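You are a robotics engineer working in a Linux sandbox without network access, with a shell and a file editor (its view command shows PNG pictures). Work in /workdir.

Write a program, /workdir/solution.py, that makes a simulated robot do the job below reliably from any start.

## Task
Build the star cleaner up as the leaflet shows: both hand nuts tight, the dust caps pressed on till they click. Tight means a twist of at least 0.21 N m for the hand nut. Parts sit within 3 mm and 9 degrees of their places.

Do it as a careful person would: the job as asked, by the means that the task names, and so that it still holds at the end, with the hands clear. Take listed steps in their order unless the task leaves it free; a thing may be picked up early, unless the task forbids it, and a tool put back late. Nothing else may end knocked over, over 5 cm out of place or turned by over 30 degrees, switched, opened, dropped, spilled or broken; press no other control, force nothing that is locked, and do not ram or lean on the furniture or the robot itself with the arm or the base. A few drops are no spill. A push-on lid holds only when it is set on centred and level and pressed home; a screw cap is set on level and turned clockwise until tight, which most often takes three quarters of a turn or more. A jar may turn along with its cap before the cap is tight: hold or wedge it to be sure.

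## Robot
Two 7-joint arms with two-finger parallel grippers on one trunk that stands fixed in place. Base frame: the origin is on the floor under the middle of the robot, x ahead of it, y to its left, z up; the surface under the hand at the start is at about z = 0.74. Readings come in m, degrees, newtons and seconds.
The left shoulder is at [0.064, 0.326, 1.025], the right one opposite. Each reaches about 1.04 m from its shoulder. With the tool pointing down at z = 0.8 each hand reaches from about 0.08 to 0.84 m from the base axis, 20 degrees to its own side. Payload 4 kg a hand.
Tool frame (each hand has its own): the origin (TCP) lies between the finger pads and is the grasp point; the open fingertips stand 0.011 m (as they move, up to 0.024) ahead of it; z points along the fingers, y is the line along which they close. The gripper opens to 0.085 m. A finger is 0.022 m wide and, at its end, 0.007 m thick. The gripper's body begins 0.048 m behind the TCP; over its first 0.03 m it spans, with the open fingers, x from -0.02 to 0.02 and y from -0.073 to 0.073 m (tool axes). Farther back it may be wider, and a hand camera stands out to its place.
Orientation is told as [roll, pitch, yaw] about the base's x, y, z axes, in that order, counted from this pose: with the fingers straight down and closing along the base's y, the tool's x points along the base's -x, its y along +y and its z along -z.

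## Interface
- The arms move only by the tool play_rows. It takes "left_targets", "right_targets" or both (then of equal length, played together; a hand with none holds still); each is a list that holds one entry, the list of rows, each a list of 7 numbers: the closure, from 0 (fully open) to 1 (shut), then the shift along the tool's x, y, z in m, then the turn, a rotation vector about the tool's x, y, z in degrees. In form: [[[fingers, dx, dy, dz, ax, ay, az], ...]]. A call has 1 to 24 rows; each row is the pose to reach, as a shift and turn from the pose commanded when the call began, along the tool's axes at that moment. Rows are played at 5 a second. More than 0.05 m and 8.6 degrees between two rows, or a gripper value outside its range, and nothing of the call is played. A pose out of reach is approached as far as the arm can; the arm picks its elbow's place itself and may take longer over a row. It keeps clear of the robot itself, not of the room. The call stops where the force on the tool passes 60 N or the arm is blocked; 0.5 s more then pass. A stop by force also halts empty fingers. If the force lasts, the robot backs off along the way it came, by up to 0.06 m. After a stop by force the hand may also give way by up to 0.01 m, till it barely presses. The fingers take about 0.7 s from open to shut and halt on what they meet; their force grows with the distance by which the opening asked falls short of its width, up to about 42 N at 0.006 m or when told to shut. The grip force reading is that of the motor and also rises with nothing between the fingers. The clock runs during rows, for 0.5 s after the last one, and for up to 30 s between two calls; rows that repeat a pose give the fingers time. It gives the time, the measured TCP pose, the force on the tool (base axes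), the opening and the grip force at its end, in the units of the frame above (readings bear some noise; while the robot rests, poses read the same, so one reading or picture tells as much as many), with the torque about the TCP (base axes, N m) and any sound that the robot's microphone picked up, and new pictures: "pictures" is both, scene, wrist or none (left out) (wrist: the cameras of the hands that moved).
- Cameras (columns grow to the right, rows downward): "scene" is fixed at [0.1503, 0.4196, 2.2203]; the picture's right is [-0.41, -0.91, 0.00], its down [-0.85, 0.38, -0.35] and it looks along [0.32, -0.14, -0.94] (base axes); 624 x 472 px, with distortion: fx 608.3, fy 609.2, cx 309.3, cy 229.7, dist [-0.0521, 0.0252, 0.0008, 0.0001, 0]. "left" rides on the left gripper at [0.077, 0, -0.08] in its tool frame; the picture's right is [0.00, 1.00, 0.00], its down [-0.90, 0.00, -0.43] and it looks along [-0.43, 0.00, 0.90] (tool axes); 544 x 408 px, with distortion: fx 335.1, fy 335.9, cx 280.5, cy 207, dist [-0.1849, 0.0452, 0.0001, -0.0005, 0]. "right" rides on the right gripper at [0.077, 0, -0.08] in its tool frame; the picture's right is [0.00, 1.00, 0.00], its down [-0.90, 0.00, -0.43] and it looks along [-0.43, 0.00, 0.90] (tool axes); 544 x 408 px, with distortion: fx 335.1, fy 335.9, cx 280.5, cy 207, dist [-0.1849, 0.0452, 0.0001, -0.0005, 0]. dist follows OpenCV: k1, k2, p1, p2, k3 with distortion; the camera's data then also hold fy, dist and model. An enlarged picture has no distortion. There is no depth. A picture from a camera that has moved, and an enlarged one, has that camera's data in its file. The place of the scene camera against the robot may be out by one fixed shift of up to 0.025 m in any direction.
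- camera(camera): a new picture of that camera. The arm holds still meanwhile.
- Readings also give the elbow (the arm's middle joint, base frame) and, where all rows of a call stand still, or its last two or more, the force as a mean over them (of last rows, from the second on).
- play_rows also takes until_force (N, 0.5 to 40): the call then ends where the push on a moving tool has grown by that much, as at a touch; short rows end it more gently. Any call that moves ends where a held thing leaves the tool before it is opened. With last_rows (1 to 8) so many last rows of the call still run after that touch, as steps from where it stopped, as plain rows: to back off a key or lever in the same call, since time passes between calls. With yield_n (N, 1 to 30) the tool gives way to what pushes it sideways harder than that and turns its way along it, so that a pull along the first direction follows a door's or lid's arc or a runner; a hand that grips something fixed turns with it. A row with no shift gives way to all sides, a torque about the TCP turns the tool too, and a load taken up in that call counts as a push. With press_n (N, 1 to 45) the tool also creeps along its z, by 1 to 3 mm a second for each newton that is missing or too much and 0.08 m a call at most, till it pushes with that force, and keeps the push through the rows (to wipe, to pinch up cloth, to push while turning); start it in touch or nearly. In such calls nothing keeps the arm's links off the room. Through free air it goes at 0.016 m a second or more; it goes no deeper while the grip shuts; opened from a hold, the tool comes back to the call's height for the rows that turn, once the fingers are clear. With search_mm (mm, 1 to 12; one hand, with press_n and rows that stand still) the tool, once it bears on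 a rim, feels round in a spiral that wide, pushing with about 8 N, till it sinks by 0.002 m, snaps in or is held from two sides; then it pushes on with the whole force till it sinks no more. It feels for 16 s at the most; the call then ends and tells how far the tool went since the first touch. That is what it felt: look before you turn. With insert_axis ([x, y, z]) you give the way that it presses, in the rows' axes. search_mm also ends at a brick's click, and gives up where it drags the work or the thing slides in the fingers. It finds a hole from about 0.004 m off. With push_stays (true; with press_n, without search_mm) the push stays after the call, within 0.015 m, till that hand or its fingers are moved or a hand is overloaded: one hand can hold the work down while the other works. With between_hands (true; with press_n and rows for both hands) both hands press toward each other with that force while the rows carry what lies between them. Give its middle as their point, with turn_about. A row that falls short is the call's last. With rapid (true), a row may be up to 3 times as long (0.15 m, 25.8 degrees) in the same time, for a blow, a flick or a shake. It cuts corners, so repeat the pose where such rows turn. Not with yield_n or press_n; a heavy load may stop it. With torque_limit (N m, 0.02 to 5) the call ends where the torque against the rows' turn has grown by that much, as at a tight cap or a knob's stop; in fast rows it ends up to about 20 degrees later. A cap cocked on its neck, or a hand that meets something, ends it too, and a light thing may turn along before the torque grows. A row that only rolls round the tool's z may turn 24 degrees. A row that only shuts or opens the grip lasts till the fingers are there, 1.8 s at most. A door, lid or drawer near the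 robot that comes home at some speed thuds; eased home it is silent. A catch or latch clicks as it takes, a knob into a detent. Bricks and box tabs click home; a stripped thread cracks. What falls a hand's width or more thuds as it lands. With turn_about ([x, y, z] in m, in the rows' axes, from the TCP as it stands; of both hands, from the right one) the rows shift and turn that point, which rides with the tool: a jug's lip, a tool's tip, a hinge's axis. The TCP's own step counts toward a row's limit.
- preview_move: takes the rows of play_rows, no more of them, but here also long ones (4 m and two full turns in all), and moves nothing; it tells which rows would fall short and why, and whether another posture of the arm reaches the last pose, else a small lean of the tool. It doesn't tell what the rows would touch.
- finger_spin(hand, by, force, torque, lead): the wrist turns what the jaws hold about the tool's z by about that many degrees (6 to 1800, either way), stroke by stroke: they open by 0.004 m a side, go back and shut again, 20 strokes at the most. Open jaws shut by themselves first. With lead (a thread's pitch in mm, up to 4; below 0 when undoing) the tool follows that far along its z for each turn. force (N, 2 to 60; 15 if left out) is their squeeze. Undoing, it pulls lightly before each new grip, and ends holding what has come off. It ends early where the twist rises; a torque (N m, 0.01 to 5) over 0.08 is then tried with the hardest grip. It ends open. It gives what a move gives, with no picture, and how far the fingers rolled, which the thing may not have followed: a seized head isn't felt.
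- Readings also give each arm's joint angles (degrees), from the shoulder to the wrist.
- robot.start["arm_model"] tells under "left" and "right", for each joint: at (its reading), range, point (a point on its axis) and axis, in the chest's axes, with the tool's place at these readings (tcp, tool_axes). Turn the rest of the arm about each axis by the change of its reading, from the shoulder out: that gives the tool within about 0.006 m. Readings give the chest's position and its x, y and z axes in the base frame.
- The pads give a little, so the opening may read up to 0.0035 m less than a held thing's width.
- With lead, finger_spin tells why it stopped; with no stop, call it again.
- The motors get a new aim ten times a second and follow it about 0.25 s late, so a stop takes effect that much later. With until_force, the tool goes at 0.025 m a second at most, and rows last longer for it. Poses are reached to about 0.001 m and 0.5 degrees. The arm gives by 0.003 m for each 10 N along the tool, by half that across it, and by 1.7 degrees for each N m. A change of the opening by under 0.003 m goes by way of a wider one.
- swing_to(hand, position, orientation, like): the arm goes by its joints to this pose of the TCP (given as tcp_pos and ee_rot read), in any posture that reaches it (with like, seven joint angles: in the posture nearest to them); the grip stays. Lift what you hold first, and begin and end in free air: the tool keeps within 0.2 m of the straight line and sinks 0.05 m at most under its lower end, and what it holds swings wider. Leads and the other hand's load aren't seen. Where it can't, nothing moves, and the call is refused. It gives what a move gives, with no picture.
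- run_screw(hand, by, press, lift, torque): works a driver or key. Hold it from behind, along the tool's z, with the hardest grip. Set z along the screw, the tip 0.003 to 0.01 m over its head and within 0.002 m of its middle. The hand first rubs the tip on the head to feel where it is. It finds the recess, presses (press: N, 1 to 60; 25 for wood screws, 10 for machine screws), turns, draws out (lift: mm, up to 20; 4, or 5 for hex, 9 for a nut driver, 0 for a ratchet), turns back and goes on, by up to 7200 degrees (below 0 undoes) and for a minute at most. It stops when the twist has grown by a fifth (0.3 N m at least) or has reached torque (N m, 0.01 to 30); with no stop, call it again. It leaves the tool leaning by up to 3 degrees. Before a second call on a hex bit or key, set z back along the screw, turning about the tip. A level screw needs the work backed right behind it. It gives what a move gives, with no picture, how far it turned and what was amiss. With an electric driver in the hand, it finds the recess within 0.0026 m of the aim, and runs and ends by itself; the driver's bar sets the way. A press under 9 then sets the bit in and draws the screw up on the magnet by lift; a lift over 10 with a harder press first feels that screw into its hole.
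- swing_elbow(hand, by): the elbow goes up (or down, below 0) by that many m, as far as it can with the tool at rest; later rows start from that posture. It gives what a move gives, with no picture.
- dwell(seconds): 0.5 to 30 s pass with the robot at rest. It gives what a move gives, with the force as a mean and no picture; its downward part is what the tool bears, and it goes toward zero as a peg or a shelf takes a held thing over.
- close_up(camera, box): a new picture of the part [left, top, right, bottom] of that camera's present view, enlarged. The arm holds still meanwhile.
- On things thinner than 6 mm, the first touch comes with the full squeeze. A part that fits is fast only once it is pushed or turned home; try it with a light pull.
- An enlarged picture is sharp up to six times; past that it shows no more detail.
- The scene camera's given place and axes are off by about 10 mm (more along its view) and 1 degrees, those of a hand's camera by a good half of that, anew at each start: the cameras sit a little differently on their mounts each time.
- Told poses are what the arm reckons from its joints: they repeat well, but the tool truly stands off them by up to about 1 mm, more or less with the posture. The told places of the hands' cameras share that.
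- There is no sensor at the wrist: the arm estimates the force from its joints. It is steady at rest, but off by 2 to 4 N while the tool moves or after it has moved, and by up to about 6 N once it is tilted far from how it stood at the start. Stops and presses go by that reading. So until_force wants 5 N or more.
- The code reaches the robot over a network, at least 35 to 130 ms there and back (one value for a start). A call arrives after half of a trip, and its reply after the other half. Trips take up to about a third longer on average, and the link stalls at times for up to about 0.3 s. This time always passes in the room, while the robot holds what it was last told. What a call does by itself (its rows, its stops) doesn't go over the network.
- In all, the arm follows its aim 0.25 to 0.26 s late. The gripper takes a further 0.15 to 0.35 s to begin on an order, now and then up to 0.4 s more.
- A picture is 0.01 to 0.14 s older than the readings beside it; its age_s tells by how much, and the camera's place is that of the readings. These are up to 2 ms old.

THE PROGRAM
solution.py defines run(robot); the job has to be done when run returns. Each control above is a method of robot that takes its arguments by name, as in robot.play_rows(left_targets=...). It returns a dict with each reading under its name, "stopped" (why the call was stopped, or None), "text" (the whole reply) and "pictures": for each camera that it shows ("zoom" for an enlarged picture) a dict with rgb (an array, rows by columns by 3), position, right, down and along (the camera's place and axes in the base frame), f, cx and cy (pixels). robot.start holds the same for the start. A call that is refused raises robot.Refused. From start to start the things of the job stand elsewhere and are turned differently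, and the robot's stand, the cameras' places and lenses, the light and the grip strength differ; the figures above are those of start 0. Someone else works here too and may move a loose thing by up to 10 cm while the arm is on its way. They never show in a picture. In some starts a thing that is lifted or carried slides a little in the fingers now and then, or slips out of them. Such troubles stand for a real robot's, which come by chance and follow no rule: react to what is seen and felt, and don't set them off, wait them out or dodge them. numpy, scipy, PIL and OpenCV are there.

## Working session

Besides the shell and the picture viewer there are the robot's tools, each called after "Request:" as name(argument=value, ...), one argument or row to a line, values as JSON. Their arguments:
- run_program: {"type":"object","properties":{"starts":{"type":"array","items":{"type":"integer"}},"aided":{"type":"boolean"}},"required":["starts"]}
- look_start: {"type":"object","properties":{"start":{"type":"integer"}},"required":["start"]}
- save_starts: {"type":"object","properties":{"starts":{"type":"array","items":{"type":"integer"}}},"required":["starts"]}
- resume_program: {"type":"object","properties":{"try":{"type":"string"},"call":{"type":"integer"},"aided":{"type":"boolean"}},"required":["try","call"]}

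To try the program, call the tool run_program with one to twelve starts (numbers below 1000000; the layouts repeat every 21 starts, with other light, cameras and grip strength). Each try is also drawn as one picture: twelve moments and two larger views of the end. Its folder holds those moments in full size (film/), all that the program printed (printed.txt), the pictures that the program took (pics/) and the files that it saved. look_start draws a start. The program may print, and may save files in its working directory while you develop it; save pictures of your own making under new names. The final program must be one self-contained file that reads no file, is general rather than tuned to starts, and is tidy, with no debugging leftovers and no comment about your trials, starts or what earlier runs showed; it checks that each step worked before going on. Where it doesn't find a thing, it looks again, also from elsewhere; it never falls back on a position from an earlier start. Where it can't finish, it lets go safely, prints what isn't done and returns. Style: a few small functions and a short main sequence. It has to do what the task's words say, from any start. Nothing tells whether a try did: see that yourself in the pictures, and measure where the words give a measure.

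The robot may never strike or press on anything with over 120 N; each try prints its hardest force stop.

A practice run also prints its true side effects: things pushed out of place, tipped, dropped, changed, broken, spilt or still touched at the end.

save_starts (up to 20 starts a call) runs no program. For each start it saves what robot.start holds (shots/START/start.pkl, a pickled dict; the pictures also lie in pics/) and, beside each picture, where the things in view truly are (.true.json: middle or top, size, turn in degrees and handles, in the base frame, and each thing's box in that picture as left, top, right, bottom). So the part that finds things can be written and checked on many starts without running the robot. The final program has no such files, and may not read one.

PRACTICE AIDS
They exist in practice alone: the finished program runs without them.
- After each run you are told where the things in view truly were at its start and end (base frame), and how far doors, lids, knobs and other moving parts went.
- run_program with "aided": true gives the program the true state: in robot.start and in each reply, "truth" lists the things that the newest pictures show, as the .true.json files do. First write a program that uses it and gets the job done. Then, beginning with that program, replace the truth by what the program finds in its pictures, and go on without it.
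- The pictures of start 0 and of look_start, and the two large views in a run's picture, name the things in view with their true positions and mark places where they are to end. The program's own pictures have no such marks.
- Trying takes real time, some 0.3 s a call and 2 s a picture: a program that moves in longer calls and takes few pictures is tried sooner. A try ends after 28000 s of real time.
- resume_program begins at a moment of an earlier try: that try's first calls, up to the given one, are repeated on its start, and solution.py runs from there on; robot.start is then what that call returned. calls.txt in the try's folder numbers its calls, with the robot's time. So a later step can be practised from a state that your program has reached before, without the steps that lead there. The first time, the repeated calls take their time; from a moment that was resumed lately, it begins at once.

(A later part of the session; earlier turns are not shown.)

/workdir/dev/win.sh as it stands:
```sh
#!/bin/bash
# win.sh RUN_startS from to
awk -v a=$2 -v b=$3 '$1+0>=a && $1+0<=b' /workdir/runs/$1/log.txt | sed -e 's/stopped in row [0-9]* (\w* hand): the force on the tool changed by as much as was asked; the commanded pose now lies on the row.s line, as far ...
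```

Request:
run_program(
  starts=[113,111,110,115],
)

```text
start 113: the program ran to its end; ended at 2666 s after 1024 calls; force stops 0; side effects: none; picture: runs/028_start113/film.png
truly, at the start (base frame, m): orange star wheel middle [0.491, 0.17, 0.747], turned -78.0 degrees; spacer ring middle [0.387, -0.182, 0.747], turned -145.0 degrees; blue star wheel middle [0.502, -0.392, 0.747], turned 150.0 degrees; spacer ring middle [0.381, -0.097, 0.747], turned 20.0 degrees; orange star wheel middle [0.638, 0.282, 0.747], turned -152.0 degrees; spacer ring middle [0.512, -0.089, 0.747], turned 172.0 degrees; blue star wheel middle [0.675, -0.261, 0.747], turned -59.0 degrees; spacer ring middle [0.579, -0.201, 0.747], turned -67.0 degrees; orange star wheel middle [0.516, 0.332, 0.747], turned 85.0 degrees; spacer ring middle [0.454, -0.045, 0.747], turned -133.0 degrees; blue star wheel middle [0.645, -0.41, 0.747], turned 83.0 degrees; spacer ring middle [0.585, 0.106, 0.747], turned -27.0 degrees; bridge bar middle [0.767, 0.298, 0.746], turned -89.0 degrees; hand nut middle [0.56, 0.005, 0.749], turned -80.0 degrees; dust cap middle [0.774, -0.243, 0.749], turned -90.0 degrees; hand nut middle [0.913, -0.315, 0.749], turned -85.0 degrees
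truly, at the end (base frame, m): orange star wheel middle [0.674, 0.013, 0.843], turned -150.0 degrees; blue star wheel middle [0.674, -0.053, 0.829], turned -90.0 degrees; orange star wheel middle [0.674, 0.013, 0.815], turned 150.0 degrees; blue star wheel middle [0.674, -0.052, 0.857], turned 30.0 degrees; orange star wheel middle [0.674, 0.013, 0.787], turned -30.0 degrees; blue star wheel middle [0.674, -0.053, 0.801], turned -150.0 degrees; bridge bar middle [0.674, -0.02, 0.872], turned 90.0 degrees; hand nut middle [0.674, 0.08, 0.887], turned 125.0 degrees; dust cap middle [0.674, -0.053, 0.887], turned 31.0 degrees; hand nut middle [0.674, -0.12, 0.887], turned -53.0 degrees; dust cap middle [0.674, 0.013, 0.887], turned 138.0 degrees
The star cleaner is built.

start 111: the program ran to its end; ended at 5332 s after 2221 calls; force stops 0; side effects: none; picture: runs/028_start111/film.png
truly, at the start (base frame, m): orange star wheel middle [0.506, 0.109, 0.747], turned -165.0 degrees; spacer ring middle [0.557, -0.262, 0.747], turned 119.0 degrees; blue star wheel middle [0.541, -0.08, 0.747], turned 141.0 degrees; spacer ring middle [0.622, 0.175, 0.747], turned -20.0 degrees; orange star wheel middle [0.641, 0.062, 0.747], turned 107.0 degrees; spacer ring middle [0.526, -0.183, 0.747], turned 62.0 degrees; blue star wheel middle [0.647, -0.334, 0.747], turned 170.0 degrees; spacer ring middle [0.785, -0.262, 0.747], turned 151.0 degrees; orange star wheel middle [0.58, 0.275, 0.747], turned -31.0 degrees; spacer ring middle [0.774, -0.105, 0.747], turned -130.0 degrees; blue star wheel middle [0.328, -0.31, 0.747], turned 69.0 degrees; spacer ring middle [0.399, 0.028, 0.747], turned -30.0 degrees; bridge bar middle [0.762, 0.137,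 0.746], turned 77.0 degrees; hand nut middle [0.629, -0.485, 0.749], turned -8.0 degrees; dust cap middle [0.66, -0.539, 0.749], turned -168.0 degrees; hand nut middle [0.742, -0.396, 0.749], turned 140.0 degrees
truly, at the end (base frame, m): orange star wheel middle [0.674, -0.087, 0.815], turned -90.0 degrees; blue star wheel middle [0.674, -0.153, 0.857], turned 150.0 degrees; orange star wheel middle [0.674, -0.087, 0.787], turned 150.0 degrees; blue star wheel middle [0.674, -0.153, 0.801], turned -90.0 degrees; orange star wheel middle [0.674, -0.087, 0.843], turned 30.0 degrees; blue star wheel middle [0.674, -0.153, 0.829], turned 151.0 degrees; bridge bar middle [0.675, -0.12, 0.872], turned -90.0 degrees; hand nut middle [0.674, -0.22, 0.887], turned 129.0 degrees; dust cap middle [0.674, -0.153, 0.887], turned -55.0 degrees; hand nut middle [0.674, -0.02, 0.887], turned -144.0 degrees; dust cap middle [0.674, -0.087, 0.887], turned 111.0 degrees
The star cleaner is built.

start 110: the program ran to its end; ended at 1510 s after 546 calls; force stops 0; side effects: none; picture: runs/028_start110/film.png
truly, at the start (base frame, m): orange star wheel middle [0.511, 0.49, 0.747], turned 89.0 degrees; spacer ring middle [0.505, 0.252, 0.747], turned -102.0 degrees; blue star wheel middle [0.41, 0.048, 0.747], turned -158.0 degrees; spacer ring middle [0.438, 0.377, 0.747], turned 51.0 degrees; orange star wheel middle [0.68, 0.462, 0.747], turned -73.0 degrees; spacer ring middle [0.597, -0.066, 0.747], turned -121.0 degrees; blue star wheel middle [0.544, 0.138, 0.747], turned -74.0 degrees; spacer ring middle [0.564, 0.251, 0.747], turned -22.0 degrees; orange star wheel middle [0.58, 0.699, 0.747], turned 55.0 degrees; spacer ring middle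 [0.765, 0.309, 0.747], turned 142.0 degrees; blue star wheel middle [0.637, -0.187, 0.747], turned -21.0 degrees; spacer ring middle [0.544, 0.405, 0.747], turned -60.0 degrees; bridge bar middle [0.788, 0.627, 0.746], turned -3.0 degrees; hand nut middle [0.687, 0.008, 0.749], turned -124.0 degrees; dust cap middle [0.761, -0.116, 0.749], turned -50.0 degrees; hand nut middle [0.76, 0.147, 0.749], turned -171.0 degrees
truly, at the end (base frame, m): orange star wheel middle [0.674, 0.313, 0.815], turned -31.0 degrees; blue star wheel middle [0.674, 0.247, 0.829], turned 150.0 degrees; orange star wheel middle [0.674, 0.313, 0.843], turned 150.0 degrees; spacer ring middle [0.674, 0.312, 0.857], turned 179.0 degrees; blue star wheel middle [0.674, 0.247, 0.801], turned -150.0 degrees; orange star wheel middle [0.674, 0.313, 0.787], turned -90.0 degrees; blue star wheel middle [0.674, 0.247, 0.857], turned -90.0 degrees; bridge bar middle [0.674, 0.28, 0.872], turned -90.0 degrees; hand nut middle [0.674, 0.38, 0.887], turned 128.0 degrees; dust cap middle [0.674, 0.313, 0.887], turned -100.0 degrees; hand nut middle [0.674, 0.18, 0.887], turned 81.0 degrees; dust cap middle [0.674, 0.247, 0.887], turned 163.0 degrees; keeper bar middle [0.539, -0.585, 0.745], turned -90.0 degrees; keeper bar middle [0.539, -0.64, 0.745], turned -90.0 degrees
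The star cleaner is built.

start 115: the program ran to its end; ended at 2432 s after 893 calls; force stops 0; side effects: none; picture: runs/028_start115/film.png
truly, at the start (base frame, m): orange star wheel middle [0.451, 0.007, 0.747], turned 177.0 degrees; spacer ring middle [0.567, 0.055, 0.747], turned -16.0 degrees; blue star wheel middle [0.547, -0.33, 0.747], turned -97.0 degrees; spacer ring middle [0.422, -0.173, 0.747], turned -139.0 degrees; orange star wheel middle [0.575, 0.142, 0.747], turned 2.0 degrees; spacer ring middle [0.536, -0.015, 0.747], turned 65.0 degrees; blue star wheel middle [0.549, -0.196, 0.747], turned -177.0 degrees; spacer ring middle [0.544, -0.426, 0.747], turned -173.0 degrees; orange star wheel middle [0.677, 0.26, 0.747], turned 75.0 degrees; spacer ring middle [0.572, -0.07, 0.747], turned 163.0 degrees; blue star wheel middle [0.625, -0.526, 0.747], turned -50.0 degrees; spacer ring middle [0.459, -0.305, 0.747], turned 98.0 degrees; bridge bar middle [0.812, 0.338, 0.746], turned 72.0 degrees; hand nut middle [0.83, -0.281, 0.749], turned -24.0 degrees; dust cap middle [0.669, -0.245, 0.749], turned -131.0 degrees; hand nut middle [0.708, -0.347, 0.749], turned 138.0 degrees
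truly, at the end (base frame, m): orange star wheel middle [0.674, -0.037, 0.787], turned -150.0 degrees; blue star wheel middle [0.674, -0.103, 0.829], turned -30.0 degrees; orange star wheel middle [0.674, -0.037, 0.815], turned 30.0 degrees; blue star wheel middle [0.674, -0.103, 0.857], turned -89.0 degrees; orange star wheel middle [0.674, -0.037, 0.843], turned 93.0 degrees; spacer ring middle [0.674, -0.036, 0.857], turned 108.0 degrees; blue star wheel middle [0.674, -0.103, 0.801], turned 30.0 degrees; bridge bar middle [0.674, -0.07, 0.872], turned 90.0 degrees; hand nut middle [0.674, 0.03, 0.887], turned -57.0 degrees; dust cap middle [0.747, -0.11, 0.749], turned -159.0 degrees; hand nut middle [0.674, -0.17, 0.887], turned -8.0 degrees; dust cap middle [0.674, -0.037, 0.887], turned 159.0 degrees
Not finished: no dust cap could be brought within reach. Not yet in place:
```

```bash
cd /workdir; for s in 113 111 115; do echo == $s; grep -E "DROP|Setback|> drag|set_right [a-z]|> mount (hand|dust)" runs/028_start$s/log.txt | awk '$1>700' | sed -e 's/hand nut/nut/g; s/dust cap/cap/g; s/  */ /g; s/\(\.[0-9][0-9][0-9]\)[0-9]*/\1/g' | cut -c1-90 | awk '{k=$2 $3 $4; if(k==p){n++; if(n<3)print}else{n=0;print}; p=k}' | head -42; done
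```

```text
== 113
1559.8 DROP nut [ 0.074 -0.060 0.050]
1563.9 Setback: the nut slipped out of the fingers.
1639.9 > drag nut[0.748, -0.077, 0.74, 23.962] q0.94
1992.1 Setback: the cap slipped out of the fingers.
2064.7 Setback: the left arm did not get through.
2139.4 DROP cap [0.073 0.000 0.065]
2143.4 Setback: the cap slipped out of the fingers.
2155.4 > drag cap[0.753, -0.016, 0.74, 0.0] q1.00
2200.3 > drag cap[0.752, -0.018, 0.74, 0.0] q1.00
2235.4 > drag cap[0.751, -0.014, 0.74, 0.0] q1.00
2270.6 > drag cap[0.750, -0.01, 0.74, 0.0] q1.00
2306.0 > drag cap[0.749, -0.008, 0.74, 0.0] q1.00
2341.6 Setback: no cap could be brought within reach.
2341.6 > drag cap[0.748, -0.005, 0.74, 0.0] q1.00
2377.0 > drag cap[0.748, -0.001, 0.74, 0.0] q1.00
2412.4 > drag cap[0.755, -0.000, 0.74, 0.0] q1.00
2447.4 > drag cap[0.754, 0.000, 0.74, 0.0] q1.00
2474.3 > drag cap[0.755, 0.010, 0.74, 0.0] q1.00
2491.6 Setback: no cap could be brought within reach.
2497.0 > drag cap[0.754, 0.012, 0.74, 0.0] q1.00
2522.5 Setback: there is no room to take the cap.
2556.2 Setback: there is no room to take the cap.
== 111
 984.3 > drag nut[0.748, -0.141, 0.74, 22.722] q1.00
1052.8 > drag nut[0.746, -0.142, 0.74, 23.747] q1.00
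1150.9 > drag nut[0.746, -0.145, 0.74, 21.180] q1.00
1479.6 > drag nut[0.745, -0.147, 0.74, 24.437] q1.00
1798.7 > drag nut[0.744, -0.150, 0.74, 21.25] q0.88
1828.3 Setback: no nut could be brought within reach.
2126.1 > drag nut[0.744, -0.151, 0.74, 18.75] q0.89
2706.0 > drag nut[0.743, -0.152, 0.74, 21.25] q0.96
3054.3 > drag nut[0.742, -0.157, 0.74, 18.75] q0.91
3647.7 > drag nut[0.743, -0.157, 0.74, 20.625] q0.95
3991.8 > drag nut[0.743, -0.163, 0.74, 19.375] q0.91
4021.1 Setback: no nut could be brought within reach.
4310.2 > drag nut[0.743, -0.166, 0.74, 19.375] q0.90
4338.3 > drag nut[0.742, -0.168, 0.74, 20.625] q0.91
4356.7 > drag nut[0.742, -0.177, 0.74, 19.375] q0.88
4375.2 > drag nut[0.742, -0.179, 0.74, 19.375] q0.86
4412.2 Setback: no nut could be brought within reach.
4412.2 > drag nut[0.742, -0.186, 0.74, 18.125] q0.88
4430.9 > drag nut[0.742, -0.187, 0.74, 20.0] q0.89
4449.0 > drag nut[0.743, -0.193, 0.74, 15.625] q0.84
4467.0 > drag nut[0.742, -0.197, 0.74, 16.25] q0.94
4484.8 > drag nut[0.742, -0.205, 0.74, 17.5] q0.84
4502.3 Setback: no nut could be brought within reach.
4502.3 > drag nut[0.742, -0.210, 0.74, 16.25] q0.84
4520.5 > drag nut[0.743, -0.211, 0.74, 16.25] q0.92
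4538.6 > drag nut[0.744, -0.214, 0.74, 14.375] q0.88
4562.0 Setback: there is no room to take the nut.
4618.1 DROP nut [ 0.073 -0.059 0.049]
4622.3 Setback: the nut slipped out of the fingers.
4673.7 > drag nut[0.748, -0.181, 0.74, 23.145] q1.00
4944.8 DROP cap [ 0.072 -0.039 0.050]
4948.9 Setback: the cap slipped out of the fingers.
4995.4 > drag cap[0.746, -0.161, 0.74, 0.0] q1.00
5014.2 > drag cap[0.745, -0.163, 0.74, 0.0] q1.00
5032.6 > drag cap[0.745, -0.165, 0.74, 0.0] q1.00
5050.3 > drag cap[0.745, -0.166, 0.74, 0.0] q1.00
5086.8 Setback: no cap could be brought within reach.
5086.8 > drag cap[0.745, -0.170, 0.74, 0.0] q1.00
5105.1 > drag cap[0.745, -0.172, 0.74, 0.0] q1.00
5136.9 Setback: the fingers did not close on the cap.
5257.2 DROP cap [0.073 0.000 0.049]
5261.5 Setback: the cap slipped out of the fingers.
== 115
 700.9 Setback: the nut slipped out of the fingers.
1059.9 > drag nut[0.767, -0.084, 0.74, 40.452] q1.00
1133.8 DROP nut [ 0.074 -0.059 0.05 ]
1138.2 Setback: the nut slipped out of the fingers.
1151.2 > drag nut[0.749, -0.131, 0.74, 20.625] q1.00
1182.2 > drag nut[0.749, -0.130, 0.74, -15.625] q0.87
1201.3 > drag nut[0.751, -0.131, 0.74, 19.375] q0.87
1471.2 DROP cap [ 0.073 -0.039 0.049]
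1475.4 Setback: the cap slipped out of the fingers.
1543.4 > drag cap[0.747, -0.111, 0.74, 0.0] q1.00
1559.7 > drag cap[0.747, -0.111, 0.74, 0.0] q1.00
1574.0 > drag cap[0.747, -0.110, 0.74, 0.0] q1.00
1617.6 Setback: no cap could be brought within reach.
1617.6 > drag cap[0.747, -0.110, 0.74, 0.0] q1.00
1632.0 > drag cap[0.747, -0.111, 0.74, 0.0] q1.00
1646.5 > drag cap[0.747, -0.111, 0.74, 0.0] q1.00
1690.0 Setback: no cap could be brought within reach.
1690.0 > drag cap[0.747, -0.110, 0.74, 0.0] q1.00
1704.7 > drag cap[0.747, -0.111, 0.74, 0.0] q1.00
1719.3 > drag cap[0.747, -0.111, 0.74, 0.0] q1.00
1762.3 Setback: no cap could be brought within reach.
1762.3 > drag cap[0.747, -0.111, 0.74, 0.0] q1.00
1776.9 > drag cap[0.747, -0.111, 0.74, 0.0] q1.00
1791.3 > drag cap[0.747, -0.111, 0.74, 0.0] q1.00
1835.6 Setback: no cap could be brought within reach.
1835.6 > drag cap[0.747, -0.111, 0.74, 0.0] q1.00
1850.1 > drag cap[0.747, -0.111, 0.74, 0.0] q1.00
1864.6 > drag cap[0.747, -0.111, 0.74, 0.0] q1.00
1908.5 Setback: no cap could be brought within reach.
1908.5 > drag cap[0.747, -0.111, 0.74, 0.0] q1.00
1923.1 > drag cap[0.747, -0.111, 0.74, 0.0] q1.00
1937.5 > drag cap[0.747, -0.110, 0.74, 0.0] q1.00
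1981.2 Setback: no cap could be brought within reach.
1981.2 > drag cap[0.747, -0.111, 0.74, 0.0] q1.00
1995.8 > drag cap[0.747, -0.111, 0.74, 0.0] q1.00
2010.4 > drag cap[0.747, -0.110, 0.74, 0.0] q1.00
2054.8 Setback: no cap could be brought within reach.
2054.8 > drag cap[0.747, -0.111, 0.74, 0.0] q1.00
2069.2 > drag cap[0.747, -0.111, 0.74, 0.0] q1.00
2083.8 > drag cap[0.747, -0.111, 0.74, 0.0] q1.00
2128.0 Setback: no cap could be brought within reach.
2128.0 > drag cap[0.747, -0.111, 0.74, 0.0] q1.00
```

```bash
cd /workdir; dev/win.sh 028_start113 1639 1660 230 | grep -v view;  dev/win.sh 028_start113 2155 2200 230 | grep -v view; dev/win.sh 028_start111 984 1052 230 | cut -c1-200 | head -14; dev/win.sh 028_start115 1559 1574 230 | grep -v view; dev/win.sh 028_start113 2040 2070 250; grep -n "" runs/028_start111/calls.txt | awk -F'[: ]+' '$3>983 && $3<1000' | head -12
```

```text
1639.9 > drag nut[0.7484, -0.0778, 0.74, 23.9624] q0.94
1649.3 play right False {'until_force': 6} ["FORCE"] aim [ 0.7484 -0.0915 0.7714] at [ 0.7496 -0.0914 0.7824] [1.2, -1.5, 0.7] 0.0 
1656.6 > recover nut
2155.4 > examine [3] cap 
2155.4 < examine cap tilt 0[0.7539, -0.0164, 0.7394, 0.0] q0.84
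2155.4 > mount cap -0.033 0.878
2155.4 > drag cap[0.7539, -0.0164, 0.74, 0.0] q1.00
2183.6 play left False {'until_force': 6} ["FORCE"] aim [0.7539 0.0025 0.7648] at [0.7542 0.0025 0.7771] [1.3, 4.9, 2.1] 0.0 
 984.3 view 90 look_down right [ 0.674 -0.021 0.947] [ 0. -0. -90.] 
 984.3 find_seated [-0.1 0.5 0.8 -7.9] 0.94
 984.3 > mount nut -0.1 0.878
 984.3 > drag nut[0.7481, -0.1416, 0.74, 22.7226] q1.00
 995.0 play right False {'until_force': 6} ["FORCE"] aim [ 0.7502 -0.1537 0.7708] at [ 0.7505 -0.153 0.7819] [1.4, 0.4, 0.7] 0.0 
1003.5 view 91 overlook right [ 0.683 -0.151 1.045] [ -0. 25. -164.] 
1003.5 > recover nut
1010.9 view 92 overlook left [0.345 0.249 1.045] [ 0. 25. 164.] 
1014.4 view 93 overlook left [0.665 0.244 1.046] [ 0. 25. 172.] 
1022.3 view 94 overlook right [ 0.355 -0.026 1.044] [ 0. 25. -134.] 
1025.2 view 95 overlook right [ 0.346 -0.25 1.045] [ 0. 25. -164.] 
1028.1 view 96 overlook right [ 0.348 -0.466 1.045] [ 0. 25. 155.] 
1031.6 view 97 overlook right [ 0.665 -0.472 1.045] [ 0. 25. 167.] 
1034.5 view 98 overlook right [ 0.664 -0.246 1.045] [ 0. 25. -172.] 
1559.7 > drag cap[0.7474, -0.1111, 0.74, 0.0] q1.00
1567.2 play right False {'until_force': 6} ["FORCE"] aim [ 0.7565 -0.1129 0.7876] at [ 0.754 -0.1107 0.8049] [0.6, 1.0, -0.9] 0.0 
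1574.0 > drag cap[0.7474, -0.1109, 0.74, 0.0] q1.00
2050.4 view 263 look_again left [ 0.56 -0.16 0.848] [ -0. 0. 138.] 
2050.4 > take G(left cap[0.5613, -0.159, 0.74, 0.0] q1.00 yaw 135 lean 0 room 0.016 sh [0. 0. 0.] sc 0.0200)
2057.9 < pick G(left cap[0.5613, -0.159, 0.74, 0.0] q1.00 yaw 135 lean 0 room 0.016 sh [0. 0. 0.] sc 0.0200)
2061.5 play left False {} [] aim [0.7472 0.0204 0.795 ] at [0.7465 0.0208 0.8 ] [2.1, 0.1, 6.1] 0.022 
2063.4 play left False {} [] aim [0.7472 0.0204 0.795 ] at [0.7473 0.0194 0.8001] [-4.7, 4.2, 12.0] 0.022 
2064.7 play left False {} [] aim [0.7473 0.0194 0.8401] at [0.7479 0.0203 0.8309] [-0.8, 3.1, 2.3] 0.022 
2064.7 Setback: the left arm did not get through.
378:378 984.3 s play_rows
379:379 984.4 s camera
380:380 990.3 s play_rows
381:381 993.1 s play_rows
382:382 995.0 s play_rows
383:383 998.9 s play_rows
```

```bash
cd /workdir; wc -l src/*.py; cat src/e_stray.py
```

```text
  237 src/a_arm.py
  101 src/b_shapes.py
  208 src/c_vision.py
  170 src/d_bench.py
  222 src/e_handling.py
  140 src/e_stray.py
  190 src/f_job.py
 1268 total


def blobs(bench, views, kind, step=0.004):
    """Spots where a part could rest and the views agree on a patch of this kind's colour and size, clearest first."""
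    x, y, z = np.arange(0.26, 0.98, step), bench.base[1] + np.arange(-0.54, 0.54, step), TABLE + np.arange(0.008, 0.18, step)
    space = np.stack(np.meshgrid(x, y, z, indexing="ij"), -1)
    votes, count = 0, 1
    for view in views:
        mask = coloured(shades(view), kind).astype(np.float32)
        size = kind.radius * view.picture["f"] / (view.camera()[0][2] - DECK)
        patches = gaussian_filter(mask, 0.6 * size) - gaussian_filter(mask, 1.5 * size)
        votes += np.array([view.sample(patches, layer) for layer in space])
        count += np.array([view.inside(view.project(layer)) for layer in space], np.uint8)
    score = votes / count
    likely = score > 0.08
    spots = space[likely]
    gap = np.minimum(bench.distance(spots, bench.others()), spots[:, 2] - TABLE)
    score[likely] *= (gap > 0.002) & (gap < kind.radius + 0.004) & ((spots[:, 0] < bench.base[0] + 0.09) | (spots[:, 2] < DECK + 0.006))
    tops = (score == maximum_filter(score, round(2 * kind.radius / step) + 3)) & (score > 0.08)
    alike = [part for part in bench.loose if part.kind is kind]
    return [spot for spot in space[tops][np.argsort(-score[tops])]
            if all(np.linalg.norm(spot[:2] - part.place[:2]) > kind.radius for part in alike)]


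def close_ups(bench, spot, radius):
    """Enlarged pictures of a spot from three sides."""
    arm, views = bench.arm_for(spot), []
    arm.width = FULL_WIDTH
    for offset in ((0.05, 0.35, 0), (0.42, 0, 0), (0.05, -0.35, 0)):
        x, y, _ = spot + turn(arm.easy_yaw(spot)) @ offset * (CAMERA_HEIGHT - spot[2])
        bench.travel(arm, *arm.overlook(np.clip(x, 0.36, 0.74), y))
        view = arm.look()
        pixel, half = view.project(spot), (radius + 0.03) * view.picture["f"] / np.linalg.norm(view.camera()[0] - spot)
        if view.inside(pixel, half / 2):
            box = np.clip([pixel - half, pixel + half], 0, view.size)
            views.append(arm.look(box.astype(int).ravel().tolist()))
    return views


def examine(views, kind, spot):
    """The part of this kind whose middle is near the spot, in the shape and place that suit the views best; or None."""
    span, tries = 0.005 + kind.radius / 5, []
    for shape in ways_to_lie(kind):
        period = 360 if shape.tilt % 180 else kind.period
        for yaw in np.unique(np.arange(6) * period / 6):
            start, spans = np.r_[spot - shape.height / 2 * UP, yaw], np.diag([span, span, 2 * span, period / 12])
            place = fit(views, shape.edges[::len(shape.edges) // 100 | 1], start, spans, 6, 5)[0]
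            contrast = np.hstack([edge_contrast(view, shape.edges, [place], 0.0005) for view in views])
            match = np.sqrt(contrast).mean() * (1.04 if shape.tilt % 90 == 0 else 1)
            tries.append((match, Part(shape, place, (contrast > LEAST_CONTRAST).mean())))
    best = max(tries, key=lambda scored: scored[0])[1]
    return best if best.quality > (0.45 if kind in WHEELS else 0.7) and best.place[2] > TABLE - 0.008 else None


def find_stray(bench, kind, near, shift):
    """Look for the parts of this kind that are not accounted for; returns one that does not lie flat on the table."""
    known, views = [part.place[:2] for part in bench.loose if part.kind is kind], []
    if near is not None:
        bench.look_for(near)
    if bench.lacks(kind):
        views = bench.sweep(shift)
        for view in views:
            bench.update(view)
    if kind is BAR:     # if it seems to run into something, it leans on that
        return next((part for part in bench.loose
                     if part.kind is BAR and bench.distance(part.outline(), bench.others(part)).min() < 0), None)
    spots = [part.place[:3] + kind.height / 2 * UP for part in bench.loose
             if part.kind is kind and all(np.linalg.norm(part.place[:2] - place) > 0.008 for place in known)]
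    for spot in spots + (blobs(bench, views, kind)[:10] if bench.lacks(kind) else []):
        views = close_ups(bench, spot, kind.radius)
        part = examine(views, kind, spot) if views else None
        if (part and min(bench.hidden(view, part.outline(), []).mean() for view in views) < 0.25
                and all(np.linalg.norm((part.place - other.place)[:3]) > 0.009 for other in bench.mounted)):
            bench.loose = [other for other in bench.loose if np.linalg.norm((other.place - part.place)[:2]) > kind.radius / 2]
            if part.kind.tilt or part.place[2] > TABLE + 0.004:
                return part
            bench.loose.append(Part(kind, np.r_[part.place[:2], TABLE, part.place[3]]))
            if not bench.lacks(kind) and len(spots) < 2:
                return None


def drag(bench, stray):
    """Draw a part that the fingers cannot get round across the base or along it, with the fingertips pressed on it."""
    top, options = stray.place[:3] + stray.kind.height * UP, []
    across = [([0, lean, yaw], [0.03 * side, 0, 0]) for side, lean, yaw in product((1, -1), range(0, 61, 10), range(90, 271, 15))]
    along = [([roll * side, 0, yaw], [0, 0.06 * side, 0]) for side, roll, yaw in product((1, -1), (30, 40, 50), (170, 180, 190))]
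    for arm, (angles, pull), out in product(bench.arms, across + along, (0, 0.006, 0.012, 0.018)):
        axes, pull = tool_axes(angles), np.array(pull)
        side = np.sign(pull[0] or top[0] - bench.base[0])
        position = top + [side * out, 0, 0] - axes @ [-0.008 * (angles[1] > 0), 0, fingertip(0)]
        course = position + np.array([-0.05 * axes[:, 2], 0 * pull, pull / 2, pull])[:, None]
        if (arm.serves(top) and arm.reaches(position, axes) and arm.reaches(position + pull, axes)
                and out < stray.kind.radius + 0.004 * (angles[1] == 0) and bench.clearance(course, axes, hand_balls(0), []) > 0):
            room = bench.clearance(course, axes, hand_balls(0), bench.mounted)
            outward = pull @ (top - bench.base[:3]) / np.linalg.norm(pull)
            options.append((min(room, 0.004) - out / 10 + outward / 20, arm, position, axes, pull))
    if not options:
        raise Unfinished(f"a {stray.kind.name} has fallen out of reach")
    _, arm, position, axes, pull = max(options, key=lambda option: option[0])
    bench.call_on(arm).width = 0
    bench.travel(arm, position - 0.05 * axes[:, 2], axes)
    if arm.move(position + 0.004 * UP, axes, 0.005, until_force=6):
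        arm.move(position - stray.kind.height / 2 * UP, axes, 0.002, until_force=6)
    arm.move(arm.position + pull - 0.001 * UP, axes, 0.004, until_force=20)
    arm.move(arm.position - 0.05 * axes[:, 2], axes)
    bench.forget(stray)


def set_right(bench, stray):
    """Take a stray part a step toward lying flat on the table; returns about where it is then."""
    kind, tilt = stray.kind.proper, stray.kind.tilt
    stray.place[2] = max(stray.place[2], TABLE)
    for tip_up in (tilt in (90, 180) and kind not in WHEELS, False):
        options = [grasp for arm in bench.arms for grasp in grasps(bench, arm, stray, not tip_up)]
        if options:
            grasp = take(bench, max(options, key=lambda grasp: grasp.score), -0.012, 0.01)
            if tip_up:      # lean the hand till the part will drop back on its foot
                grasp.shift, grasp.lean = -0.002 * UP, 52 if kind is RING else 72
            if tip_up or tilt != 90:
                grasp.part = Part(kind, stray.place)
            beneath = Part(ORANGE, np.r_[stray.place[:2], TABLE, 0])       # it may have hidden another part
            part = put_down(bench, grasp.arm, grasp.arm, [beneath])
            bench.forget(part)
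            if tip_up:
                grasp.arm.unfold()
            return part.place
    drag(bench, stray)
    return stray.place


def recover(bench, kind, near=None):
    """Find the parts of this kind again, first near this place, and see that they lie flat on the table."""
    for shift in (0, 0.04, -0.04):
        for _ in range(6):
            stray = find_stray(bench, kind, near, shift)
            if stray is None:
                break
            near = set_right(bench, stray)
        if not bench.lacks(kind):
            return
```

```bash
cd /workdir; cat src/a_arm.py
```

```text
"""Build the star cleaner: wheels and spacers on the shafts, bridge bar, hand nuts, dust caps.

Lengths are in m and angles in degrees.  A place is (x, y, z of the foot, yaw) in the base frame.
"""
import re
from contextlib import suppress
from dataclasses import dataclass, replace
from functools import lru_cache
from itertools import islice, product

import cv2
import numpy as np
from scipy.ndimage import gaussian_filter, maximum_filter
from scipy.optimize import least_squares
from scipy.spatial.transform import Rotation

TABLE = 0.740
UP = np.array([0.0, 0.0, 1.0])
TOOL_DOWN = np.diag([-1.0, 1.0, -1.0])
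HAND_LENGTH = 0.31          # from the wrist's centre to the TCP
ARM_REACH = 0.730           # from the shoulder to the wrist's centre, with the elbow still a little bent
FULL_WIDTH = 0.0855
CAMERA_HEIGHT = 1.15


class Setback(Exception):
    """Something went wrong that is worth another try; part is the one that has to be looked for again."""

    def __init__(self, what, part=None):
        super().__init__(what)
        self.part = part


class Unfinished(Exception):
    """A step cannot be done."""


def turn(yaw):
    return Rotation.from_euler("z", yaw, degrees=True).as_matrix()


def tool_axes(angles):
    return Rotation.from_euler("xyz", angles, degrees=True).as_matrix() @ TOOL_DOWN


def tool_angles(axes):
    return Rotation.from_matrix(axes @ TOOL_DOWN).as_euler("xyz", degrees=True)


def rotation_vector(matrix):
    return Rotation.from_matrix(matrix).as_rotvec(degrees=True)


def wrap(angle, period=360):
    return (angle + period / 2) % period - period / 2


def portions(rows):
    """A long array in pieces, to be worked on with little memory."""
    return np.array_split(rows, len(rows) // 100 + 1)


def outside(*gaps):
    """The distance from a box or cylinder, given how far a point lies beyond each of its bounds."""
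    return np.linalg.norm(np.maximum(gaps, 0), axis=0) + np.minimum(np.max(gaps, 0), 0)


def fingertip(width):
    """How far the fingertips stand ahead of the TCP at this opening."""
    return np.sqrt(0.05715 ** 2 - (width / 2 - 0.0052) ** 2) - 0.0323


def hand_balls(width):
    """The hand as balls (x, y, z, radius) in the tool frame."""
    half, tip = width / 2, fingertip(width)
    finger = [(x, half + 0.004, tip - 0.004, 0.004) for x in (-0.007, 0.007)] + [
        (0, half + 0.003, tip - 0.022, 0.012), (0, half + 0.016, tip - 0.052, 0.016),
        (0, 0.052, -0.068, 0.018), (0, 0.025, -0.068, 0.02), (0.05, 0.028, -0.15, 0.028)]
    body = [(0, 0, -0.068, 0.02), (0.077, 0, -0.088, 0.02), (0.05, 0, -0.11, 0.022), (-0.04, 0, -0.11, 0.02),
            (0, 0, -0.118, 0.04)] + [(0, 0, z, 0.047) for z in (-0.16, -0.21, -0.26, -0.31)]
    return np.array(finger + [(x, -y, z, r) for x, y, z, r in finger] + body)


class Arm:
    """One arm.  It keeps track of the commanded pose, which the rows of a call refer to."""

    def __init__(self, robot, name, side):
        self.robot, self.name, self.side = robot, name, side
        self.shoulder = np.array([0.06, 0.33 * side, 1.025])
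        self.home = np.array([0.36, 0.44 * side, 1.08])
        self.mount_yaw = 180 - 90 * side        # over the base, the fingers close across the row of uprights
        self.camera_error = np.zeros(6)
        self.base = self.grasp = None
        self.width = FULL_WIDTH
        self.reply = robot.start
        self.position, self.axes = self.measured()

    def reading(self, name):
        return self.reply[f"{self.name}_{name}"]

    def measured(self):
        return np.array(self.reading("tcp_pos")), tool_axes(self.reading("ee_rot"))

    def call(self, control, **arguments):
        """Use a control after which the commanded pose is only known from the readings."""
        self.reply = getattr(self.robot, control)(**arguments)
        self.position, self.axes = self.measured()
        return self.reply["text"]

    def easy_yaw(self, position):
        """The yaw at which the last joint is in the middle of its range."""
        return 180 + np.degrees(np.arctan2(position[1] - self.shoulder[1], position[0] - self.shoulder[0]))

    def shortfall(self, position, axes):
        """The turn (a rotation vector) by which the tool has to lean for the arm to reach this pose."""
        back, inward = -axes[:, 2], self.shoulder - position
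        span = np.linalg.norm(inward)
        allowed = np.arccos(np.clip((HAND_LENGTH ** 2 + span ** 2 - ARM_REACH ** 2) / (2 * HAND_LENGTH * span), -1, 1))
        axis = np.cross(back, inward)
        return axis / np.linalg.norm(axis) * np.degrees(max(0, np.arccos(back @ inward / span) - allowed))

    def reaches(self, position, axes, slack=0.0):
        return np.linalg.norm(self.shortfall(position, axes)) <= slack

    def serves(self, position, margin=0.0):
        """Whether the hand keeps clear of the other, parked one there."""
        return position[1] * self.side > margin - 0.22

    def overlook(self, x, y):
        """The pose in which the camera looks straight down on this spot from high up."""
        axes = tool_axes([0, 25, self.easy_yaw((x, y))])
        return np.array([x, y, CAMERA_HEIGHT]) - axes @ [0.077, 0, -0.08], axes

    def path(self, start, goal, step=0.04):
        """Poses on the straight way between two (position, axes), leaning the tool where the arm is too short."""
        ends = []
        for position, axes in (start, goal):
            roll, pitch, yaw = tool_angles(axes)
            ends.append(np.r_[position, roll, pitch, self.easy_yaw(position) + wrap(yaw - self.easy_yaw(position))])
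        way = ends[1] - ends[0]
        count = int(max(np.linalg.norm(way[:3]) / step, np.linalg.norm(way[3:]) / 7.5)) + 1
        while True:
            poses = []
            for pose in np.linspace(*ends, count + 1):
                axes = tool_axes(pose[3:])
                lean = Rotation.from_rotvec(self.shortfall(pose[:3], axes), degrees=True)
                poses.append((pose[:3], lean.as_matrix() @ axes))
            if all(np.linalg.norm(rotation_vector(a[1].T @ b[1])) < 7.6 for a, b in zip(poses, poses[1:])):
                return poses[1:]
            count += 1

    def play(self, poses, **options):
        """Play the poses; returns whether the last one was reached."""
        for first in range(0, len(poses), 20):
            batch = poses[first:first + 20]
            rows = [[1 - self.width / FULL_WIDTH, *(self.axes.T @ (position - self.position)),
                     *rotation_vector(self.axes.T @ axes)] for position, axes in batch + batch[-1:]]
            self.reply = self.robot.play_rows(**{f"{self.name}_targets": [np.array(rows).tolist()]}, **options)
            (position, axes), (told_position, told_axes) = batch[-1], self.measured()
            miss, twist = told_position - position, rotation_vector(told_axes @ axes.T)
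            arrived = not self.reply["stopped"] and np.linalg.norm(miss) < 0.004 and np.linalg.norm(twist) < 2
            if arrived:
                miss *= min(0.25 + 2 * np.linalg.norm(position - self.position), 0.8)
            elif options and not self.reply["stopped"]:     # it only gave way to what it presses on
                miss *= 0
            twist *= 0.3 if np.linalg.norm(twist) < 1 else 1
            self.position, self.axes = position + miss, Rotation.from_rotvec(twist, degrees=True).as_matrix() @ axes
            if not arrived:
                return False
        return True

    def move(self, position, axes=None, step=0.04, **options):
        return self.play(self.path((self.position, self.axes), (position, self.axes if axes is None else axes), step), **options)

    def grip(self, width):
        self.width = width
        self.play([(self.position, self.axes)])

    def met_something(self):
        stopped = self.reply["stopped"]
        return np.linalg.norm(self.reading("contact_force")) > 12 or (stopped and "left the tool" not in stopped)

    def check_hold(self):
        if self.grasp and (self.reading("opening") < self.grasp.width - 0.005 or "left the tool" in self.reply["text"]):
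            kind, self.grasp = self.grasp.part.kind, None
            raise Setback(f"the {kind.name} slipped out of the fingers", Part(kind, np.r_[self.position, 0]))

    def unfold(self):
        """Swing home in the elbow-up posture from which every later pose is reached without meeting a joint's end."""
        heading = self.easy_yaw(self.home) - 180
        for _ in range(3):
            self.move(np.r_[self.position[:2], max(self.position[2] + 0.02, 1.02)])
            with suppress(self.robot.Refused):
                return self.call("swing_to", hand=self.name, position=self.home.tolist(),
                                 orientation=[0, 0, wrap(180 + heading)], like=[-self.side * heading, 10, 0, 90, 0, 80, 0])

    def look(self, box=None):
        reply = self.robot.close_up(camera=self.name, box=box) if box else self.robot.camera(camera=self.name)
        return View(self, reply["pictures"]["zoom" if box else self.name])


class View:
    """A picture of a hand's camera, and the way from points in the room to its pixels."""

    def __init__(self, arm, picture):
        self.arm, self.picture = arm, picture
        self.size = np.array(picture["rgb"].shape[1::-1])
        self.tool = arm.measured()
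        self.width = arm.reading("opening")

    def light(self):
        """The picture on a logarithmic scale, on which a contrast is the same in any light."""
        return np.log(self.picture["rgb"] + np.float32(4))

    def camera(self, error=None):
        error = self.arm.camera_error if error is None else error
        axes = Rotation.from_matrix([self.picture[key] for key in ("right", "down", "along")]).as_matrix()
        return self.picture["position"] + error[:3] @ axes, Rotation.from_rotvec(-error[3:]).as_matrix() @ axes

    def project(self, points, error=None):
        origin, axes = self.camera(error)
        local = (points - origin) @ axes.T
        x, y = (np.clip(local[..., k] / np.maximum(local[..., 2], 1e-3), -1.5, 1.5) for k in (0, 1))
        k1, k2, p1, p2, k3 = self.picture.get("dist", np.zeros(5))
        r = x * x + y * y
        gain = 1 + r * (k1 + r * (k2 + r * k3))
        fx, fy = self.picture["f"], self.picture.get("fy", self.picture["f"])
        return np.stack([self.picture["cx"] - 0.5 + fx * (x * gain + 2 * p1 * x * y + p2 * (r + 2 * x * x)),
                         self.picture["cy"] - 0.5 + fy * (y * gain + 2 * p2 * x * y + p1 * (r + 2 * y * y))], -1)

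    def inside(self, pixels, margin=2):
        return ((pixels > margin) & (pixels < self.size - 1 - margin)).all(-1)

    def sample(self, image, points):
        """The image's values where a 2D array of points shows; zero outside the picture."""
        pixels = np.vstack([self.project(rows).astype(np.float32) for rows in portions(points)])
        return cv2.remap(image, pixels, None, cv2.INTER_LINEAR)
```

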